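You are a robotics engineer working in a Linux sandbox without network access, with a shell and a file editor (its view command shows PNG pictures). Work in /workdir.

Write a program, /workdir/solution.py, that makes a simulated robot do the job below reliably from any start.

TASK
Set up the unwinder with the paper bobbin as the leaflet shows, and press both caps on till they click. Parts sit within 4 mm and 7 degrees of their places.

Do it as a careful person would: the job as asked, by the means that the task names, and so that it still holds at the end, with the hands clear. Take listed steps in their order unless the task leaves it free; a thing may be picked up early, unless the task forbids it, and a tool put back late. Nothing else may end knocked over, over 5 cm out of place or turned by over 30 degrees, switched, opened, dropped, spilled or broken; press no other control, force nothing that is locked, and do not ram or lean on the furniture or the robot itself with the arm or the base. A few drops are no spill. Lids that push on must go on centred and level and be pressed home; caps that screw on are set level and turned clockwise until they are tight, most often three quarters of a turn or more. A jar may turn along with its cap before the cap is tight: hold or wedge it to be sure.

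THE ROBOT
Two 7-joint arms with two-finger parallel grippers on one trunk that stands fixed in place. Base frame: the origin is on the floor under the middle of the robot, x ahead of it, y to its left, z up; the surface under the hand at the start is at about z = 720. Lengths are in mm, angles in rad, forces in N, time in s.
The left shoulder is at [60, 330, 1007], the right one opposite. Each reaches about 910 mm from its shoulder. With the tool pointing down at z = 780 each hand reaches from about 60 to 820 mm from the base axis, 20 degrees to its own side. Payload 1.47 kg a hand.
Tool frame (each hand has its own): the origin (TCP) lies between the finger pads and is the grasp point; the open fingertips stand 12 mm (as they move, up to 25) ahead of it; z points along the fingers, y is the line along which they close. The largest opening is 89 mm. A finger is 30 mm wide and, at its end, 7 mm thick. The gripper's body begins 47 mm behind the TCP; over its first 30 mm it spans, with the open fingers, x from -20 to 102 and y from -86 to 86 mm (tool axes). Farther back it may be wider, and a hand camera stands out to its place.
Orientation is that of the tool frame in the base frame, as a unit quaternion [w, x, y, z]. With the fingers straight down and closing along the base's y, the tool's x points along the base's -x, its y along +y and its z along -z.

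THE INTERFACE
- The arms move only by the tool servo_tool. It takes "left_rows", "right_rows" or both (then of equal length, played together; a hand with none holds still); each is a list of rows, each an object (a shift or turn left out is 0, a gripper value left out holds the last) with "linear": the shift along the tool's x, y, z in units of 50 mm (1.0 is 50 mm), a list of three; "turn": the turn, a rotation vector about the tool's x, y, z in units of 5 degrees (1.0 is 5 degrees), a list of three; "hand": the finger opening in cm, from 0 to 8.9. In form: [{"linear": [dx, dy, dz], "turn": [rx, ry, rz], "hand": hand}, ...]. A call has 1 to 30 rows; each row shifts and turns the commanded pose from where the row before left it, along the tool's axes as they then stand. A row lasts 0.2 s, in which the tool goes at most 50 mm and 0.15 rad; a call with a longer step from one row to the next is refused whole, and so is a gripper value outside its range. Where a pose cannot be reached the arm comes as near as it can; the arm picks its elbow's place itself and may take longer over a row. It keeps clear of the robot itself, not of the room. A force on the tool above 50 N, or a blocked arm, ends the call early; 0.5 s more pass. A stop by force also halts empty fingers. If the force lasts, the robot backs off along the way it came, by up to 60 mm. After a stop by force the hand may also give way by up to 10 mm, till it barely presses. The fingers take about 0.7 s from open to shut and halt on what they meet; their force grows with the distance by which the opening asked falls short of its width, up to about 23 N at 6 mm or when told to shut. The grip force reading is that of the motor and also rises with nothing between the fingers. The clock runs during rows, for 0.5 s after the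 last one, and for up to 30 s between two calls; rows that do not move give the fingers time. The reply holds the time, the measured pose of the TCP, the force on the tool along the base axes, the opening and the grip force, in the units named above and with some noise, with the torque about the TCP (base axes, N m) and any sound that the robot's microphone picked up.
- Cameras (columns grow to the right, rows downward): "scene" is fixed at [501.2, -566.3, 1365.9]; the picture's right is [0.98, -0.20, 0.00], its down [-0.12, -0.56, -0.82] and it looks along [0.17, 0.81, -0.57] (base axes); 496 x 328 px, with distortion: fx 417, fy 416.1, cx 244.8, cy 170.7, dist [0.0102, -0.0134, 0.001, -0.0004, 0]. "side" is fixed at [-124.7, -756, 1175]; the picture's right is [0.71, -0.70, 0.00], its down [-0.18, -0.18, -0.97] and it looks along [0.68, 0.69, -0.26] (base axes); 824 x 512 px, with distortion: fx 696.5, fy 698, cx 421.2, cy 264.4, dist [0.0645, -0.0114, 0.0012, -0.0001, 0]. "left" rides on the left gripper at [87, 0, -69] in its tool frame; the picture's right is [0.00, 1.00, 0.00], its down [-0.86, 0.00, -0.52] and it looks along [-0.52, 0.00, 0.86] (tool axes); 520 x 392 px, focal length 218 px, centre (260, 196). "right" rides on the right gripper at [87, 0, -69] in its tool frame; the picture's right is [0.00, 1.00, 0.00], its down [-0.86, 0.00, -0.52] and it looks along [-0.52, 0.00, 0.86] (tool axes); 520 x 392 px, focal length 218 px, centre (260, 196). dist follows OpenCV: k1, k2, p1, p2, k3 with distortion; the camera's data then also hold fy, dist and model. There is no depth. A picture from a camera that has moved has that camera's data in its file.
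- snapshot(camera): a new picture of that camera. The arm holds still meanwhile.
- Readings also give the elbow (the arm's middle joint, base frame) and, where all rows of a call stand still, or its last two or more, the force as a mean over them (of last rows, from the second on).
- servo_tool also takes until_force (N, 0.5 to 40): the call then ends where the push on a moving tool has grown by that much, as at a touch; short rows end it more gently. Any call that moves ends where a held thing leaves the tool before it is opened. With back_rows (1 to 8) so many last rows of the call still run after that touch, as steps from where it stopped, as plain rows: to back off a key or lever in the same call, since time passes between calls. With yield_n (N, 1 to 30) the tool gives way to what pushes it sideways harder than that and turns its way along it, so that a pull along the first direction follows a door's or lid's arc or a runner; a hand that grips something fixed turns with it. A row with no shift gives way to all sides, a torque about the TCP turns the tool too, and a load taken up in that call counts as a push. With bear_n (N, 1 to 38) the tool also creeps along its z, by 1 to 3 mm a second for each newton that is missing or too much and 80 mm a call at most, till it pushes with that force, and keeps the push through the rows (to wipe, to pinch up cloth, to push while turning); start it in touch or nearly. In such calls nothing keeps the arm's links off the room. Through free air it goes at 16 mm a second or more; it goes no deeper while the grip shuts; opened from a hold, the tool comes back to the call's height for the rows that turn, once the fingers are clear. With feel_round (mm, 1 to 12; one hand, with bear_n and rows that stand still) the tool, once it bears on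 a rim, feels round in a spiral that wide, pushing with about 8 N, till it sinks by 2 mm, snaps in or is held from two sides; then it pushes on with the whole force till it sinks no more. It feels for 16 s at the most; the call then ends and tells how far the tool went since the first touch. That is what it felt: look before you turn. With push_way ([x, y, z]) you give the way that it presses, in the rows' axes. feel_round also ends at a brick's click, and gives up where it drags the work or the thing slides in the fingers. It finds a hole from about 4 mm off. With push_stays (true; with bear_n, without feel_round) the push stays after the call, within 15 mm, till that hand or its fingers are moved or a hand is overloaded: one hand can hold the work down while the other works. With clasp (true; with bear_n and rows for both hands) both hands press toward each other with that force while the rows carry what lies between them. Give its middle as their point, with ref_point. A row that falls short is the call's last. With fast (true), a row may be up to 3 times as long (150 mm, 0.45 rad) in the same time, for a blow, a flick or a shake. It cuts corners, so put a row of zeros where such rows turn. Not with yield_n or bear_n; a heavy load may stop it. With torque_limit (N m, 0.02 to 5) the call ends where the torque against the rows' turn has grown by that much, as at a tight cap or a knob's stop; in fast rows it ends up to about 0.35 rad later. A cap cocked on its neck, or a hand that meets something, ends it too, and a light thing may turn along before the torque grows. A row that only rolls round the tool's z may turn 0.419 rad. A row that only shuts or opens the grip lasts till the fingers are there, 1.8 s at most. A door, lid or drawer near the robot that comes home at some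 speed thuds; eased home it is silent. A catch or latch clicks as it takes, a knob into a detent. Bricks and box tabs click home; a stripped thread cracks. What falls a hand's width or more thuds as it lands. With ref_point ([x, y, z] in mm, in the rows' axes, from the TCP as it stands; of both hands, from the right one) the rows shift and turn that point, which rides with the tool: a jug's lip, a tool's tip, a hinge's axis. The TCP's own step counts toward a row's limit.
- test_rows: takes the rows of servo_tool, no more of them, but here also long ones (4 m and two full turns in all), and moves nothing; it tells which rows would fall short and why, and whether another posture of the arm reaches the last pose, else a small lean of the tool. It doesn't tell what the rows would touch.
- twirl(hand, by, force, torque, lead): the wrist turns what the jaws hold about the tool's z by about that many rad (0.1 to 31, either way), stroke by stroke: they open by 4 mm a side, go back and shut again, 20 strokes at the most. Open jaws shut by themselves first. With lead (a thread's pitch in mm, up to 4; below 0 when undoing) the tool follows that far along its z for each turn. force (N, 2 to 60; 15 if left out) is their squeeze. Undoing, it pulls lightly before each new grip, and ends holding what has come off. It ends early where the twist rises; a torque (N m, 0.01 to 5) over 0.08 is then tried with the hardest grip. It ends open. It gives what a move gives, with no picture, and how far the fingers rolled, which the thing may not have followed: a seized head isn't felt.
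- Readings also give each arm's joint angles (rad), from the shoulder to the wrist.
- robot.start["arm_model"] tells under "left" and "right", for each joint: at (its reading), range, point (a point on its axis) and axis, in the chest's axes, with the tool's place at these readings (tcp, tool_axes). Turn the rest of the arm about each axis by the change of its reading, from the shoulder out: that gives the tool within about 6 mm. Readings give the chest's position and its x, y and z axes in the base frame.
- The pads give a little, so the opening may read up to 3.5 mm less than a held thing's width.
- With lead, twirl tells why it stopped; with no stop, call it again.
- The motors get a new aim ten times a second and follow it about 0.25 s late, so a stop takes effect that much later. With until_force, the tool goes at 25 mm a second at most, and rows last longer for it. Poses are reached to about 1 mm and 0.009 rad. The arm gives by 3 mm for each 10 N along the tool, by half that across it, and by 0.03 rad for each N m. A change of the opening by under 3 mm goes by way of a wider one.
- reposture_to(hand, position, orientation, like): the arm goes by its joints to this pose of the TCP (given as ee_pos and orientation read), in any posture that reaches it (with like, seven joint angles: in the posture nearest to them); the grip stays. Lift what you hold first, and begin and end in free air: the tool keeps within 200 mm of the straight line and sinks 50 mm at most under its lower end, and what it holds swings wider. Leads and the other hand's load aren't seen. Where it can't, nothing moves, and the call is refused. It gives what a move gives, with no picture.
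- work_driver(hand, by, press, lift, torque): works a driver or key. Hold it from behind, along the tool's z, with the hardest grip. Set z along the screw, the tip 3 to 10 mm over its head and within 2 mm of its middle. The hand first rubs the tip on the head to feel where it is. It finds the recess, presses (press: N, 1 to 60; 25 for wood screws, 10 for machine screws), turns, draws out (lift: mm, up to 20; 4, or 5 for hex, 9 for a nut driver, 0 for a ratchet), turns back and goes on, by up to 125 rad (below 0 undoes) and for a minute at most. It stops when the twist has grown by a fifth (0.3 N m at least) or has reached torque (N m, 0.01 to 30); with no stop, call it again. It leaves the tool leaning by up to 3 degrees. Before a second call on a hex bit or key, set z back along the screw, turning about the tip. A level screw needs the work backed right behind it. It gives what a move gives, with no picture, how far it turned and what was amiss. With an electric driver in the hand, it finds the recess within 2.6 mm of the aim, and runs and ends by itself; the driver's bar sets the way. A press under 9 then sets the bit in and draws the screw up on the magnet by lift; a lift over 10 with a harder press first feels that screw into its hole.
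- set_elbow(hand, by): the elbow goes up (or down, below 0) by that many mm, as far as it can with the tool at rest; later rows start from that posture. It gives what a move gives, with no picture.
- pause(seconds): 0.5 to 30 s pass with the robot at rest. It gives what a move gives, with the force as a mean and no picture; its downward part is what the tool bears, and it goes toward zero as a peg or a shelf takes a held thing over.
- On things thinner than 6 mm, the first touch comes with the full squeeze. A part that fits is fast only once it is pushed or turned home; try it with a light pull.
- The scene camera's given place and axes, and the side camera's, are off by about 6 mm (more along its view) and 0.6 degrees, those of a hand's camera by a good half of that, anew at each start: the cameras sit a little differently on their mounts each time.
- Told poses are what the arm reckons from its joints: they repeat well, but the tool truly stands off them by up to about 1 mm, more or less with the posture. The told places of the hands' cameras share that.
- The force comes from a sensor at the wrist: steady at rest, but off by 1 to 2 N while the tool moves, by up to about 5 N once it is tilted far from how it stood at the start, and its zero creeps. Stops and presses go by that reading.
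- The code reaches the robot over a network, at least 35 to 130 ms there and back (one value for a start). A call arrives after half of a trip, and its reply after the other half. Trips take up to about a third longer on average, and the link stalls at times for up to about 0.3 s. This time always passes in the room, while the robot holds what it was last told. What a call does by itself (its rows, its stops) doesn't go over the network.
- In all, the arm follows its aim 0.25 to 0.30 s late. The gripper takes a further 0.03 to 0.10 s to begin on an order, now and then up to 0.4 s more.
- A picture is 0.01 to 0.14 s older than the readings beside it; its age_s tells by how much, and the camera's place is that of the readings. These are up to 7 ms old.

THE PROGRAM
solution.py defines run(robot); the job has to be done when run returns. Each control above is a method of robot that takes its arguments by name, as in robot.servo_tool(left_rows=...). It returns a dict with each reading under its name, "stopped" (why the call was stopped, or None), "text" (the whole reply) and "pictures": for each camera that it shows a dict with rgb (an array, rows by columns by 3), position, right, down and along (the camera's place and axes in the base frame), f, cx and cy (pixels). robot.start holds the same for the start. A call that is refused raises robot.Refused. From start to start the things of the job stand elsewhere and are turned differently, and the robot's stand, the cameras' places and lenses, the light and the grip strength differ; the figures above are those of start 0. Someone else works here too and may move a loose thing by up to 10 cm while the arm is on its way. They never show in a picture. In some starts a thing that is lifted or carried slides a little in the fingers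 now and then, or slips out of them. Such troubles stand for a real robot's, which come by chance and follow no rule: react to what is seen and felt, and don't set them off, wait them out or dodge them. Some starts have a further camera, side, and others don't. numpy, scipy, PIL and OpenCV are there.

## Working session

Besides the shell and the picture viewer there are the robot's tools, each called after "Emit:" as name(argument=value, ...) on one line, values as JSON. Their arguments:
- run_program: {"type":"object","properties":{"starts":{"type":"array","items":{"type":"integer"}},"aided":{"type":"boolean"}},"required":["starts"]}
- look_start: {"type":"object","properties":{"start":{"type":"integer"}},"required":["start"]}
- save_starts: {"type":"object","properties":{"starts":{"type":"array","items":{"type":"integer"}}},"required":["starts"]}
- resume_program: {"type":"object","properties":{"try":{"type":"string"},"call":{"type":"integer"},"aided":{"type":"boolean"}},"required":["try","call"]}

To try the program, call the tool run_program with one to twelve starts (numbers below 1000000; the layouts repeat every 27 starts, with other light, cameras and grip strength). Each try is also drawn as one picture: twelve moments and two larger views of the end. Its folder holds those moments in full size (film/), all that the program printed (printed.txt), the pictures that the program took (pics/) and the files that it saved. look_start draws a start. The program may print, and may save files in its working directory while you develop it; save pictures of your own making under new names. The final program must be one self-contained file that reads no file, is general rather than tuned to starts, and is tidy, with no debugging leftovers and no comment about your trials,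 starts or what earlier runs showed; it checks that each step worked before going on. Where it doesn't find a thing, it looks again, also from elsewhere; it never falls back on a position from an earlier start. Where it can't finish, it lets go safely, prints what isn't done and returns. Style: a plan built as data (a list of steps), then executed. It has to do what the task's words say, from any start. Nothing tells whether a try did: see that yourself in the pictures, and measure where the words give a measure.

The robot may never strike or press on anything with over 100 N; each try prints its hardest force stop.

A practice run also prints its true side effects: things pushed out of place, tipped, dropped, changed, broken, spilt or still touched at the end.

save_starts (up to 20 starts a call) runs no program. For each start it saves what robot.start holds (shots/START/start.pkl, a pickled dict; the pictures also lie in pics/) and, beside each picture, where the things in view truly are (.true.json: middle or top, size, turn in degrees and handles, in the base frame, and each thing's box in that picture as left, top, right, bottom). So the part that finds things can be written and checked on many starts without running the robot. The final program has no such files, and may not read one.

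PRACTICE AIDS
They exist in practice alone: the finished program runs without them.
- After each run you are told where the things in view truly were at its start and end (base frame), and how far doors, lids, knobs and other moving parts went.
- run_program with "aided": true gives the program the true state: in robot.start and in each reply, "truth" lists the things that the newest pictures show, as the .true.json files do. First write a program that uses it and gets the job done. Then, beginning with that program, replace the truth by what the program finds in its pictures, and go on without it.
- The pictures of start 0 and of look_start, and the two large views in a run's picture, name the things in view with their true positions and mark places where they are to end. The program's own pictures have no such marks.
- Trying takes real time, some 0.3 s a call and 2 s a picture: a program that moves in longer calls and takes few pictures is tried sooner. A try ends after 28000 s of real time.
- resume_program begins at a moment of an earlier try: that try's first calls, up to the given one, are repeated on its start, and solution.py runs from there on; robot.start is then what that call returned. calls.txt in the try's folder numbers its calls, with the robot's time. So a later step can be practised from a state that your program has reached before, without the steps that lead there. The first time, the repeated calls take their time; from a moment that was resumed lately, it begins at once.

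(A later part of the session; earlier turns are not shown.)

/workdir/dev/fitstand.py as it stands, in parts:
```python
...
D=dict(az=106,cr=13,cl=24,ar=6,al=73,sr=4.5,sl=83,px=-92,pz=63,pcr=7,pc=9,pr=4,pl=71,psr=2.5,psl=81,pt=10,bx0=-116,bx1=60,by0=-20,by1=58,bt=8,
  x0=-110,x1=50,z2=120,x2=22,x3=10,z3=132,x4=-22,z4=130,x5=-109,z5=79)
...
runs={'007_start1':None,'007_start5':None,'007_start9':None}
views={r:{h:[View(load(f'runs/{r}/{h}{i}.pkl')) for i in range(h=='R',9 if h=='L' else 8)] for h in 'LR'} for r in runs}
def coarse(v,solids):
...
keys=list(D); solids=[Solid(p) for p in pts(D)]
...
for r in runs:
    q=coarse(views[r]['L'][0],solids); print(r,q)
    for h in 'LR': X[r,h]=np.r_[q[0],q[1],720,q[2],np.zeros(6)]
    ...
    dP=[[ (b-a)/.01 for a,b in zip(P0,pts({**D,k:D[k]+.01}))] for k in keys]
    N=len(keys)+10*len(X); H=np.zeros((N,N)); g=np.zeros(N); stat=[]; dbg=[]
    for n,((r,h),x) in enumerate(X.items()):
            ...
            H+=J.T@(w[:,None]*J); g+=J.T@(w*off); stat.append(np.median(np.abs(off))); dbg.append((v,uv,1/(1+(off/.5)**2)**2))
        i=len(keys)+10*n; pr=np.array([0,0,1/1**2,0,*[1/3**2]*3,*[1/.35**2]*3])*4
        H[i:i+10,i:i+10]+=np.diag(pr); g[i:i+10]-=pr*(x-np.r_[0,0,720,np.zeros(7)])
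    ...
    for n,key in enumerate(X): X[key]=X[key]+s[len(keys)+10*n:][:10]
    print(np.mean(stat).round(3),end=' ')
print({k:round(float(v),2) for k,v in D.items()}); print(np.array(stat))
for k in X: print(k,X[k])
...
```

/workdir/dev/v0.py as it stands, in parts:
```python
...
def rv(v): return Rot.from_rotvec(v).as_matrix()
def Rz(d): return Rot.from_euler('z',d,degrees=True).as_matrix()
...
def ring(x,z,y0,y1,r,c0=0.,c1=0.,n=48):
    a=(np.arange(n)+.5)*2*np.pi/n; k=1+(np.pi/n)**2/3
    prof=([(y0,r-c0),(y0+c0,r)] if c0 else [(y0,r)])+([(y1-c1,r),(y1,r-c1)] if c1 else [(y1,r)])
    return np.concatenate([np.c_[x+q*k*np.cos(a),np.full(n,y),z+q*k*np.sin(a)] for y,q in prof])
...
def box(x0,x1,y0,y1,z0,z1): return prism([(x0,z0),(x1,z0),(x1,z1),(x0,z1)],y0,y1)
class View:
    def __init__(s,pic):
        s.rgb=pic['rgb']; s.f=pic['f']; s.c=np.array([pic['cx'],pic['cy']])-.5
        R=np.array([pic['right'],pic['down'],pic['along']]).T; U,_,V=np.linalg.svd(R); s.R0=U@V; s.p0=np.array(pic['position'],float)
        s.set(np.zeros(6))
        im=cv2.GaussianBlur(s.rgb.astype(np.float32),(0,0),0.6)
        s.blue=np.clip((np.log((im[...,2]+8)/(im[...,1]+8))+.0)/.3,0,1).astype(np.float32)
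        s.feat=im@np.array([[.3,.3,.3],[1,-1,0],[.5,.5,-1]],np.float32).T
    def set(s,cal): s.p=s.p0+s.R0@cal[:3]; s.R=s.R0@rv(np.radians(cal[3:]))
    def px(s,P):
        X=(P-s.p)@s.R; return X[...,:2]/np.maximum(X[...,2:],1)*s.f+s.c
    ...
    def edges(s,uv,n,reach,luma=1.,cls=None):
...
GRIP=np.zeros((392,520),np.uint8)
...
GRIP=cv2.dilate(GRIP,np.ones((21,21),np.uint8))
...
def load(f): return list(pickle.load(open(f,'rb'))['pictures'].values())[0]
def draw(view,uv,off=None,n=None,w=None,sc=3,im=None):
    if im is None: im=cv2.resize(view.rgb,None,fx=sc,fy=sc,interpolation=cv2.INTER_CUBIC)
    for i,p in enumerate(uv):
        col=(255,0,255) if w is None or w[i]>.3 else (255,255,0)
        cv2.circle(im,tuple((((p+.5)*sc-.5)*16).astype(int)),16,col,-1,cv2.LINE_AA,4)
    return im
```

View /workdir/m1.png

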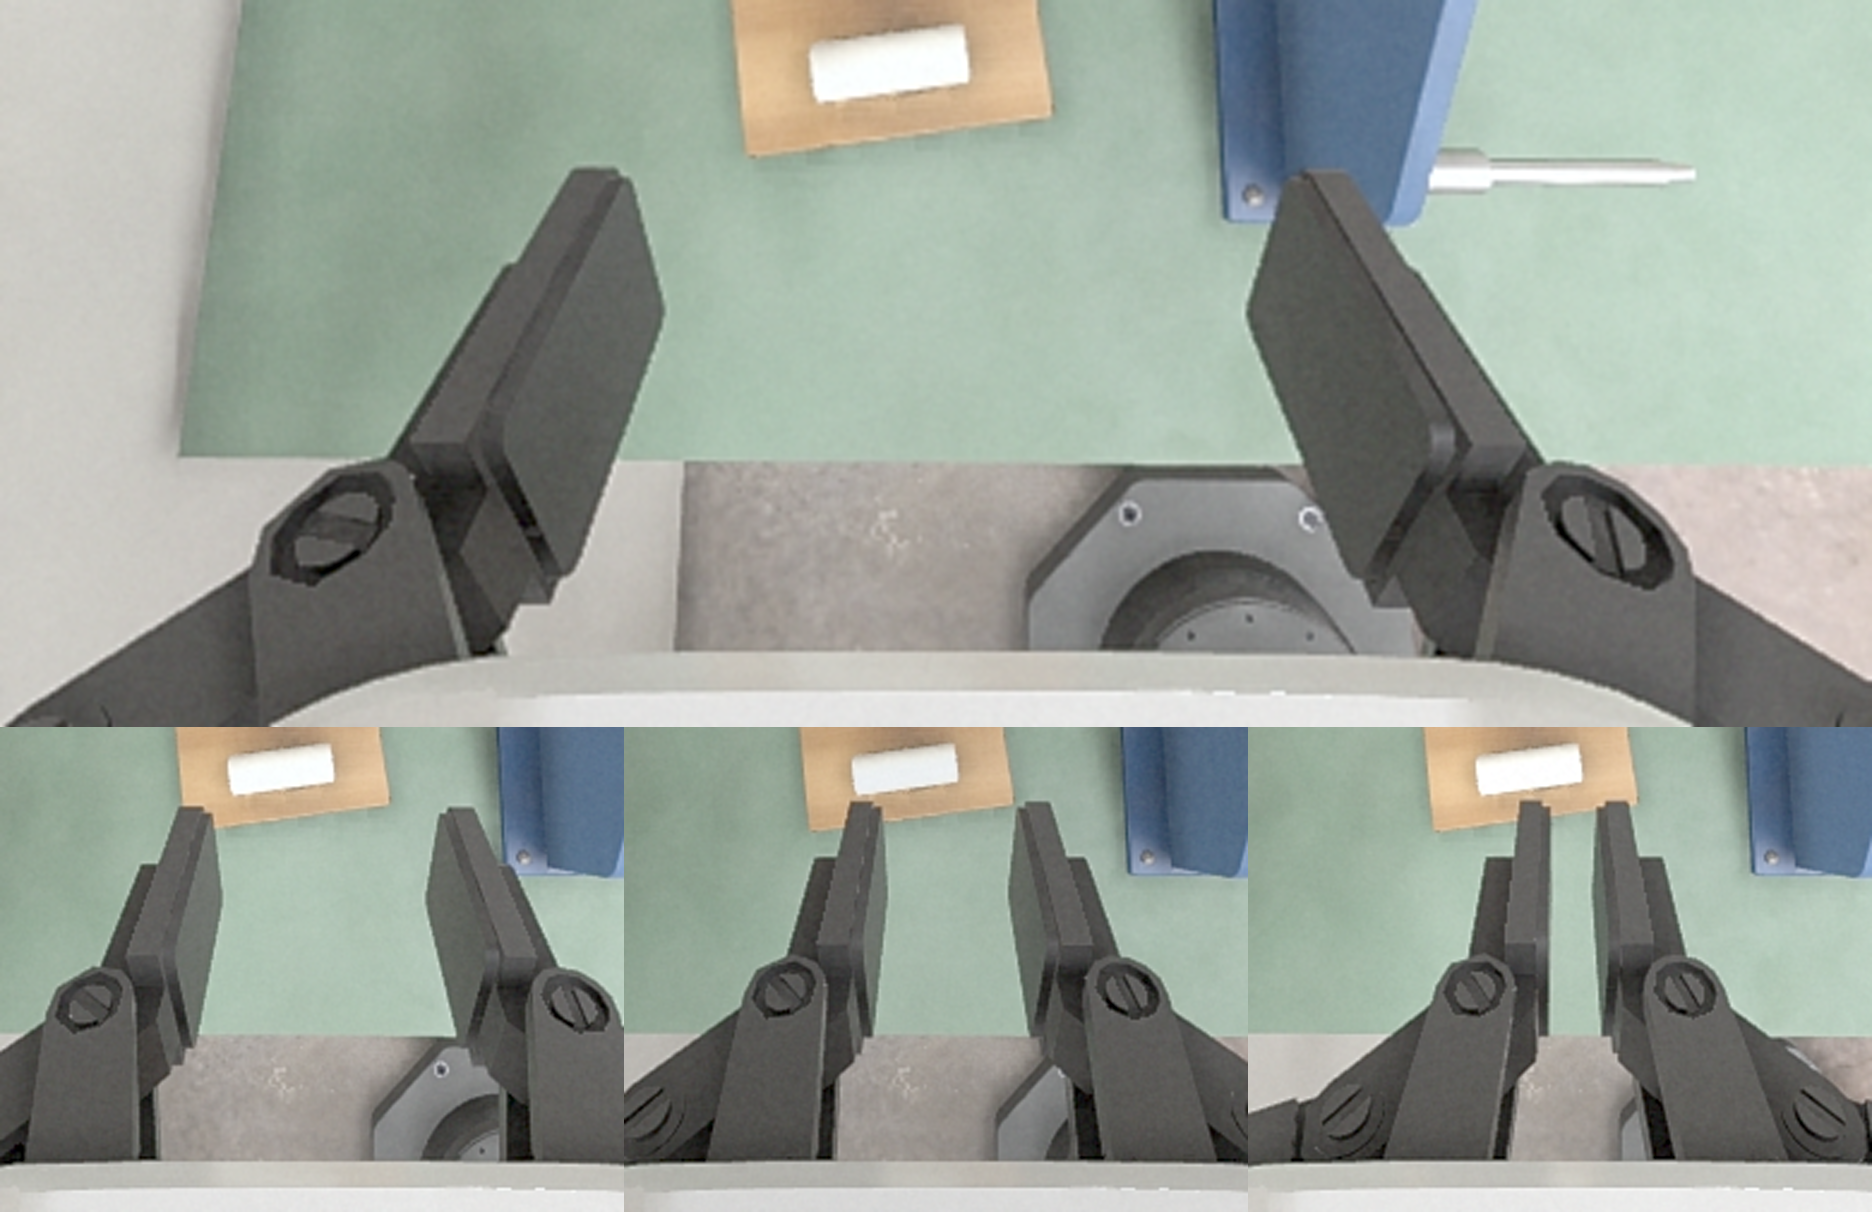

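```bash
cd /workdir; python3 - <<'EOF'
s=open('dev/v0.py').read()
s=s.replace("        s.feat=im@","        s.dark=np.clip(2.2-np.log(im.mean(2)+10)*.45,0,1).astype(np.float32)*1.5\n        s.feat=im@")
s+='''
CAMP=np.array([87.,0,-69]); 
CAMR=np.array([[0,1,0],[-.8552,0,-.5183],[-.5183,0,.8552]]).T
'''
open('dev/v0.py','w').write(s)
EOF
cat > dev/mount.py <<'EOF'
import sys; sys.path.insert(0,'dev')
from v0 import *
import glob
o=[]
for f in sorted(glob.glob('runs/007_*/[LR]w*.pkl')):
    d=pickle.load(open(f,'rb')); h,p=list(d['pictures'].items())[0]; v=View(p); st=d['state']; q=st[h+'_orientation']; R=Rot.from_quat(q[1:]+q[:1]).as_matrix()
    o.append(np.r_[R.T@(v.p0-st[h+'_ee_pos']),(R.T@v.R0).ravel()])
o=np.array(o); np.set_printoptions(precision=4,suppress=True); print(o.mean(0),o.std(0))
EOF
python3 dev/mount.py
```

```text
[ 86.8354  -0.105  -69.9973   0.0004  -0.8563  -0.5165   1.       0.0001
   0.0006  -0.0005  -0.5165   0.8563] [0.2911 0.6661 0.1384 0.0006 0.0005 0.0008 0.     0.0012 0.0011 0.0015
 0.0008 0.0005]
```

```bash
cd /workdir; cat > dev/mount.py <<'EOF'
import sys; sys.path.insert(0,'dev')
from v0 import *
import glob
np.set_printoptions(precision=2,suppress=True,linewidth=150)
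def m(h,p,st):
    v=View(p); q=st[h+'_orientation']; R=Rot.from_quat(q[1:]+q[:1]).as_matrix()
    return np.r_[R.T@(v.p0-st[h+'_ee_pos']),np.degrees(Rot.from_matrix(CAMR.T@R.T@v.R0).as_rotvec())]
for r in (1,5,9):
  for H in 'LR':
    o=[]
    for f in sorted(glob.glob(f'runs/007_start{r}/{H}*.pkl')):
        d=pickle.load(open(f,'rb')); h,p=list(d['pictures'].items())[0]; o.append(m(h,p,d['state']))
    st=pickle.load(open(f'shots/{r}/start.pkl','rb'))
    o=np.array(o); print(r,H,o.mean(0),o.std(0),m(h,st['pictures'][h],st))
EOF
python3 dev/mount.py
```

```text
1 L [ 86.85   0.13 -70.09   0.13  -0.01  -0.06] [0.25 0.18 0.12 0.04 0.04 0.03] [ 87.26  -0.23 -70.08   0.06  -0.    -0.05]
1 R [ 86.98  -0.99 -69.69   0.12  -0.01  -0.05] [0.5  0.2  0.27 0.04 0.07 0.06] [ 87.4    1.   -69.7   -0.     0.08  -0.02]
5 L [ 87.41   0.39 -69.74   0.16   0.1    0.07] [0.18 0.22 0.29 0.06 0.03 0.05] [ 86.2   -0.57 -70.1    0.02  -0.06   0.02]
5 R [ 86.44   0.22 -70.19   0.09   0.1    0.01] [0.22 0.47 0.23 0.04 0.02 0.03] [ 87.26  -1.14 -69.78   0.05  -0.12   0.03]
9 L [ 86.71   0.04 -70.07   0.08  -0.    -0.03] [0.24 0.21 0.18 0.04 0.06 0.05] [ 86.9    0.03 -69.7    0.16   0.08  -0.06]
9 R [ 87.09  -0.78 -69.5    0.04  -0.02  -0.  ] [0.25 0.18 0.41 0.03 0.04 0.02] [ 86.9    0.8  -69.6    0.15   0.04  -0.05]
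```

```bash
cd /workdir; python3 - <<'EOF'
s=open('dev/v0.py').read()
s+='''
CAMP=np.array([87.,0,-70]); CAMR=np.array([[0,1,0],[-.856,0,-.517],[-.517,0,.856]]).T
U,_,V_=np.linalg.svd(CAMR); CAMR=U@V_
def loadv(f,tcp=True,h=None):
    d=pickle.load(open(f,'rb'))
    if h is None: h,p=list(d['pictures'].items())[0]; st=d['state']
    else: p=d['pictures'][h]; st=d
    v=View(p); q=st[h+'_orientation']; R=Rot.from_quat(q[1:]+q[:1]).as_matrix()
    if tcp: v.p0=np.array(st[h+'_ee_pos'])+R@CAMP; v.R0=R@CAMR; v.set(np.zeros(6))
    v.w=st[h+'_gripper_width']; return v
def fingers(w,t1,a2,a3,t3,b4):
    P=[];T=[];N=[]
    for s in (-1,1):
        y=w/2
        for a,b,n,k in (((12,y,t1),(-12,y,t1),(0,-1,1),8),((-a2,y,t1-4),(-a2,y,t1-26),(-1,-1,0),10),((a3,y+3.2,t3),(a3,y+5.6,t3),(1,0,1),4),((a3,y+b4,t3-3),(a3,y+b4,t3-13),(1,1,0),8)):
            a,b,n=(np.array(x,float)*[1,s,1] for x in (a,b,n)); P.append(np.linspace(a,b,k)); T+=[(b-a)/20]*k; N+=[n*.3]*k
    return np.concatenate(P),np.array(T),np.array(N)
def toolpx(v,cal,P):
    X=(P-CAMP-CAMR@cal[:3])@(CAMR@rv(np.radians(cal[3:]))); return X[:,:2]/X[:,2:]*v.f+v.c
'''
open('dev/v0.py','w').write(s)
s=open('dev/fitstand.py').read()
s=s.replace("View(load(f'runs/{r}/{h}{i}.pkl'))","loadv(f'runs/{r}/{h}{i}.pkl',int(sys.argv[1]))")
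s=s.replace("z5=79)","z5=79,t1=11.5,a2=15,a3=16,t3=12,b4=7)\nFK=['t1','a2','a3','t3','b4']; FW=float(sys.argv[2])")
s=s.replace("        i=len(keys)+10*n;","""            def fp(x,D): return toolpx(v,x[4:],fingers(v.w,*[D[k] for k in FK])[0])
            P,T,Nn=fingers(v.w,*[D[k] for k in FK]); uv=fp(x,D); t=toolpx(v,x[4:],P+T)-uv; nn=t[:,::-1]*[1,-1]/np.linalg.norm(t,axis=1)[:,None]; nn*=np.sign(((toolpx(v,x[4:],P+Nn)-uv)*nn).sum(1))[:,None]
            off,mag=v.edges(uv,nn,reach,1.,v.dark if reach>=4 else None); w=np.clip(mag/(4 if reach>=4 else 12),0,1)**2/(1+(off/(reach/4))**2)**2*FW
            J=np.zeros((len(P),N))
            for k in range(4,10): e=np.zeros(10); e[k]=.01; J[:,len(keys)+10*n+k]=((fp(x+e,D)-uv)*nn).sum(1)/.01
            for k in FK: J[:,keys.index(k)]=((fp(x,{**D,k:D[k]+.01})-uv)*nn).sum(1)/.01*(reach<12)
            H+=J.T@(w[:,None]*J); g+=J.T@(w*off); fstat.append(np.median(np.abs(off))); fd.append((v,uv,1/(1+(off/.5)**2)**2))
        i=len(keys)+10*n;""").replace("stat=[];","stat=[]; fstat=[]; fd=[];")
s=s.replace("print(np.array(stat))","print(np.array(stat).reshape(6,8).mean(1),np.array(fstat).reshape(6,8).mean(1))").replace("range(h=='R',9 if h=='L' else 8)","range(1,9 if h=='L' else 8)").replace(".reshape(6,8).mean(1)",".mean().round(3)")
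s=s.replace("coarse(views[r]['L'][0],solids); print(r,q)","coarse(loadv(f'runs/{r}/L0.pkl'),solids)").replace("print(np.mean(stat).round(3),end=' ')","pass")
s=s[:s.index("ims=[]")]+"Image.fromarray(np.vstack([draw(v,uv,w=w)[620:1060,300:1260] for v,uv,w in (fd[0],fd[25],fd[40])])).save('m1.png')\n"
open('dev/fitstand.py','w').write(s)
EOF
python3 dev/fitstand.py 0 1; python3 dev/fitstand.py 1 1
```

```text
{'az': 105.5, 'cr': 12.82, 'cl': 23.82, 'ar': 5.87, 'al': 73.97, 'sr': 4.28, 'sl': 84.65, 'px': -92.35, 'pz': 62.45, 'pcr': 7.78, 'pc': 9.27, 'pr': 4.23, 'pl': 71.81, 'psr': 2.68, 'psl': 82.21, 'pt': 9.69, 'bx0': -115.18, 'bx1': 59.41, 'by0': -21.04, 'by1': 58.43, 'bt': 7.38, 'x0': -111.43, 'x1': 50.16, 'z2': 120.45, 'x2': 23.37, 'x3': 14.01, 'z3': 129.68, 'x4': -21.9, 'z4': 130.0, 'x5': -108.32, 'z5': 80.77, 't1': 9.63, 'a2': 13.67, 'a3': 16.84, 't3': 8.29, 'b4': 6.74}
0.226 0.102
('007_start1', 'L') [704.23 154.79 719.74  -0.05  -3.19   0.26  -0.49   0.09   0.04  -0.16]
('007_start1', 'R') [704.77 157.62 720.52   0.05  -0.25   0.69   3.7    0.05   0.02   0.12]
('007_start5', 'L') [705.6   55.24 720.72  -0.12   1.97  -1.39   1.38  -0.09  -0.17  -0.04]
('007_start5', 'R') [704.74  55.19 720.73   0.01  -2.12   1.41  -6.83  -0.36  -0.15   0.23]
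('007_start9', 'L') [704.35  55.91 720.41   0.05  -1.03   1.04  -2.47   0.15   0.23  -0.22]
('007_start9', 'R') [704.58  57.1  719.82   0.09   3.16  -1.56  -0.12  -0.26   0.12  -0.38]
{'az': 104.94, 'cr': 12.85, 'cl': 23.87, 'ar': 5.88, 'al': 74.17, 'sr': 4.29, 'sl': 84.83, 'px': -92.57, 'pz': 61.69, 'pcr': 7.81, 'pc': 9.41, 'pr': 4.25, 'pl': 72.18, 'psr': 2.71, 'psl': 82.41, 'pt': 9.65, 'bx0': -115.45, 'bx1': 59.69, 'by0': -21.13, 'by1': 58.61, 'bt': 6.45, 'x0': -111.51, 'x1': 50.3, 'z2': 119.68, 'x2': 23.55, 'x3': 14.23, 'z3': 129.22, 'x4': -22.06, 'z4': 129.55, 'x5': -108.73, 'z5': 80.09, 't1': 10.0, 'a2': 13.8, 'a3': 16.54, 't3': 8.85, 'b4': 6.86}
0.223 0.104
('007_start1', 'L') [704.85 155.06 719.56  -0.11  -3.16   0.25  -0.14   0.13   0.03  -0.15]
('007_start1', 'R') [705.34 156.43 720.46   0.06  -0.54   0.55   4.11   0.     0.18   0.13]
('007_start5', 'L') [705.14  56.07 720.32  -0.04   1.95  -1.25   1.7    0.04  -0.18  -0.08]
('007_start5', 'R') [705.42  56.35 720.77   0.05  -2.16   1.42  -6.48  -0.31  -0.14   0.21]
('007_start9', 'L') [704.97  55.87 720.36   0.01  -0.91   0.94  -2.07   0.13   0.17  -0.22]
('007_start9', 'R') [705.15  56.45 719.99   0.02   3.22  -1.52   0.23  -0.18   0.1   -0.36]
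```

View /workdir/m1.png

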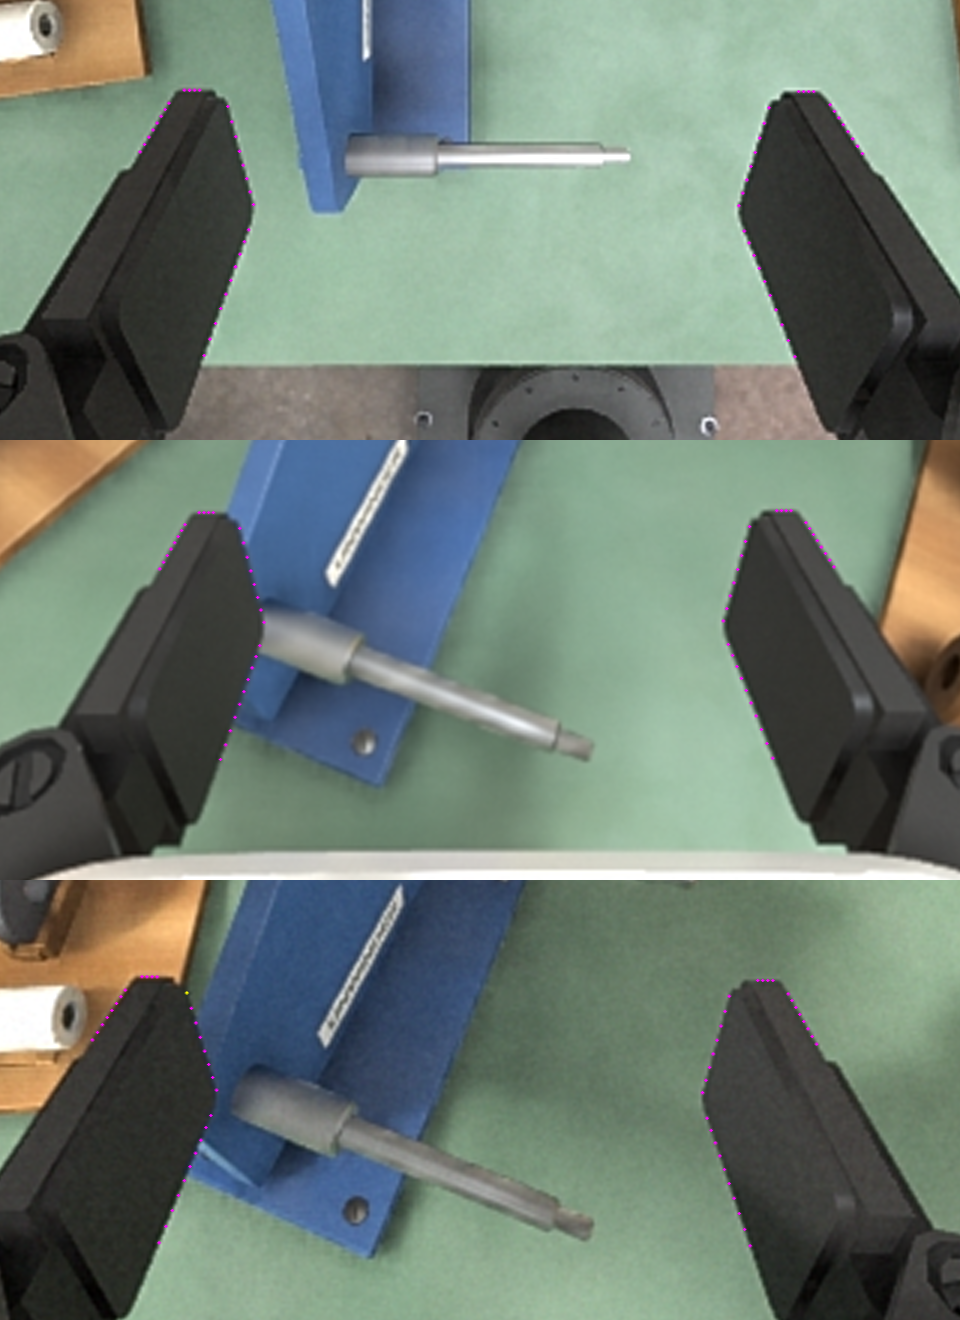

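```bash
cd /workdir; cat > dev/truth.py <<'EOF'
import json,glob,numpy as np
OFF={'brake disc':180,'side flange':180,'guide roller':180,'wooden hub':-119,'paper bobbin':-119,'axle cap':80.4,'pin cap':-47.7}
def truth(s):
    th={}
    for f in glob.glob(f'/workdir/shots/{s%27}/pics/*.true.json')+glob.glob(f'/workdir/shots/{s%27+27}/pics/*.true.json'):
        for t in json.load(open(f))['things']:
            if t['name'] in OFF: th[(t['name'],round(t['centre'][1]/30) if t['name']=='side flange' else 0)]=t
    o=[(t['name'],np.array(t['centre']),(t['yaw']-OFF[t['name']]+180)%360-180,t['size']) for t in th.values()]
    return o
if __name__=='__main__':
    for s in range(27):
        d={n:(c,y) for n,c,y,_ in truth(s)}; print(s,len(truth(s)),'rack',d['brake disc'][0][:2],round(d['brake disc'][1]),'axlecap',d['axle cap'][0][:2],round(d['axle cap'][1]),'pin',d['pin cap'][0][:2],round(d['pin cap'][1]),'hub',round(d['wooden hub'][1]))
EOF
python3 dev/truth.py
cat > dev/cols.py <<'EOF'
import sys; sys.path.insert(0,'dev')
from v0 import *; from truth import *
np.set_printoptions(precision=2,suppress=True,linewidth=150)
S={}
for s in range(40):
  for h in ('left','right'):
    v=loadv(f'shots/{s}/start.pkl',True,h); im=np.log(cv2.GaussianBlur(v.rgb.astype(np.float32),(0,0),.6)+6)
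    c=np.dstack([im[...,0]-im[...,1],im[...,2]-im[...,1],im[...,1]])
    g=(c[...,0]<-.08)&(c[...,1]<.0)&(c[...,1]>-.4)&(GRIP==0); ref=np.median(c[g],axis=0); S.setdefault('tableabs',[]).append(ref[None]); c=c-ref
    S.setdefault('table',[]).append(c[g][::200])
    T=sorted(truth(s),key=lambda t:-np.linalg.norm(t[1]-v.p)); M=np.zeros((392,520),np.uint8)
    d={t[0]:t for t in T}; hb=d['wooden hub']
    cv2.fillConvexPoly(M,cv2.convexHull(v.px(box(-20,200,-105,20,-18,-17.9)@Rz(hb[2]).T+hb[1]).astype(np.int32)),20)
    for i,(n,p,y,sz) in enumerate(T): cv2.fillConvexPoly(M,cv2.convexHull(v.px(ring(0,0,-sz[2]/2,sz[2]/2,sz[0]/2)@Rz(y).T+p).round().astype(np.int32)),i+1)
    for i,n in [(i+1,t[0]) for i,t in enumerate(T)]+[(20,'wood')]:
        if n!='wood' and abs(T[i-1][1][1]-v.p[1])>260: continue
        m=cv2.erode(((M==i)&(GRIP==0)).astype(np.uint8),np.ones((7,7) if n in('side flange','paper bobbin','wood','wooden hub') else (5,5),np.uint8))>0
        if m.sum()>5: S.setdefault(n,[]).append(c[m][np.random.randint(0,m.sum(),60)])
for n,x in S.items():
    x=np.concatenate(x); x=np.c_[x,x[:,0]+x[:,1]]; print(f'{n:13s}',*[np.percentile(x[:,k],[5,25,50,75,95]) for k in range(4)])
EOF
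python3 dev/cols.py
cd runs/006_start4; python3 - <<'EOF'
import pickle
from PIL import Image
def pic(n): return Image.fromarray(list(pickle.load(open(n+'.pkl','rb'))['pictures'].values())[0]['rgb'])
W=Image.new('RGB',(1600,840))
W.paste(pic('c3').crop((180,120,340,260)).resize((960,840),Image.BICUBIC),(0,0))
W.paste(pic('s4').crop((0,170,120,330)).resize((640,840),Image.BICUBIC),(960,0))
W.save('../../m1.png')
EOF
```

```text
0 8 rack [686. 424.] -29 axlecap [654. -75.] 13 pin [590. -87.] 12 hub 12
1 8 rack [709. 361.] 8 axlecap [ 702. -212.] 8 pin [ 637. -219.] 8 hub 8
2 8 rack [693. 383.] -28 axlecap [ 724. -139.] 7 pin [ 659. -144.] 6 hub 6
3 8 rack [665. 323.] -7 axlecap [ 750. -302.] 7 pin [ 685. -308.] 7 hub 7
4 8 rack [632. 397.] 0 axlecap [755. -30.] 13 pin [692. -42.] 13 hub 12
5 8 rack [655. 281.] -12 axlecap [ 720. -255.] -11 pin [ 657. -239.] -12 hub -12
6 8 rack [661. 223.] 10 axlecap [ 678. -285.] 0 pin [ 613. -283.] 0 hub 0
7 8 rack [654. 305.] 4 axlecap [ 666. -173.] -12 pin [ 603. -157.] -12 hub -12
8 8 rack [645. 271.] 6 axlecap [ 687. -199.] -33 pin [ 634. -161.] -34 hub -34
9 8 rack [659. 229.] 24 axlecap [ 662. -308.] -1 pin [ 598. -305.] -1 hub -1
10 8 rack [635. 272.] -15 axlecap [ 632. -176.] -20 pin [ 572. -151.] -20 hub -21
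11 8 rack [684. 478.] -20 axlecap [ 681. -137.] 8 pin [ 617. -144.] 8 hub 8
12 8 rack [692. 317.] -34 axlecap [ 662. -264.] -7 pin [ 598. -254.] -7 hub -7
13 8 rack [657. 276.] 5 axlecap [ 682. -234.] -11 pin [ 619. -219.] -11 hub -12
14 8 rack [661. 474.] 0 axlecap [ 650. -109.] 4 pin [ 585. -111.] 4 hub 3
15 8 rack [622. 373.] 0 axlecap [ 671. -269.] 23 pin [ 610. -291.] 22 hub 22
16 8 rack [679. 304.] -24 axlecap [ 675. -177.] -18 pin [ 614. -154.] -19 hub -19
17 8 rack [715. 367.] -24 axlecap [ 683. -160.] 31 pin [ 626. -191.] 31 hub 31
18 8 rack [627. 246.] 5 axlecap [ 673. -265.] 7 pin [ 608. -270.] 6 hub 6
19 8 rack [697. 461.] 1 axlecap [630. -43.] -24 pin [571. -14.] -24 hub -24
20 8 rack [615. 432.] 2 axlecap [637. -57.] -20 pin [577. -33.] -21 hub -21
21 8 rack [609. 328.] -2 axlecap [ 707. -209.] -21 pin [ 647. -183.] -21 hub -22
22 8 rack [650. 365.] -3 axlecap [722. -73.] 4 pin [657. -75.] 3 hub 3
23 8 rack [661. 404.] 26 axlecap [ 620. -138.] -13 pin [ 557. -121.] -13 hub -13
24 8 rack [628. 253.] 13 axlecap [ 680. -196.] 20 pin [ 618. -216.] 19 hub 19
25 8 rack [694. 485.] -31 axlecap [722. -45.] -17 pin [660. -24.] -18 hub -18
26 8 rack [708. 318.] 4 axlecap [ 615. -154.] 2 pin [ 550. -154.] 2 hub 2
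tableabs      [-0.21 -0.18 -0.16 -0.14 -0.1 ] [-0.23 -0.19 -0.16 -0.14 -0.09] [4.85 4.97 5.06 5.11 5.23] [-0.37 -0.34 -0.32 -0.31 -0.27]
table         [-0.02 -0.01  0.    0.01  0.03] [-0.03 -0.01 -0.    0.01  0.02] [-0.29 -0.11 -0.    0.08  0.17] [-0.04 -0.02  0.    0.01  0.04]
side flange   [0.79 1.05 1.17 1.29 1.4 ] [-0.18 -0.06 -0.01  0.03  0.07] [-1.35 -1.11 -0.94 -0.74 -0.5 ] [0.71 1.05 1.17 1.26 1.35]
brake disc    [0.16 0.18 0.2  0.26 0.37] [-0.02  0.11  0.15  0.17  0.19] [-0.84 -0.61 -0.49 -0.35 -0.21] [0.32 0.34 0.35 0.36 0.39]
guide roller  [0.14 0.17 0.19 0.21 0.24] [0.05 0.08 0.1  0.13 0.17] [0.13 0.35 0.43 0.48 0.55] [0.26 0.28 0.29 0.3  0.33]
wood          [0.43 0.46 0.48 0.5  0.52] [-0.29 -0.27 -0.25 -0.23 -0.2 ] [-0.33 -0.2  -0.12 -0.03  0.09] [0.18 0.21 0.23 0.25 0.28]
paper bobbin  [0.25 0.37 0.4  0.41 0.44] [-0.26 -0.22 -0.2  -0.18 -0.15] [-0.26  0.04  0.14  0.2   0.27] [0.09 0.17 0.19 0.2  0.23]
axle cap      [0.17 0.2  0.23 0.34 0.45] [-0.16  0.04  0.14  0.17  0.21] [-1.16 -0.9  -0.68 -0.48 -0.24] [0.28 0.34 0.37 0.39 0.42]
pin cap       [0.18 0.25 0.31 0.36 0.45] [-1.1  -0.8  -0.67 -0.55 -0.4 ] [-0.17  0.16  0.3   0.37  0.47] [-0.71 -0.48 -0.37 -0.27 -0.1 ]
wooden hub    [0.43 0.47 0.49 0.52 0.55] [-0.26 -0.21 -0.17 -0.12 -0.08] [-0.64 -0.45 -0.34 -0.25 -0.16] [0.27 0.3  0.32 0.35 0.39]
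```

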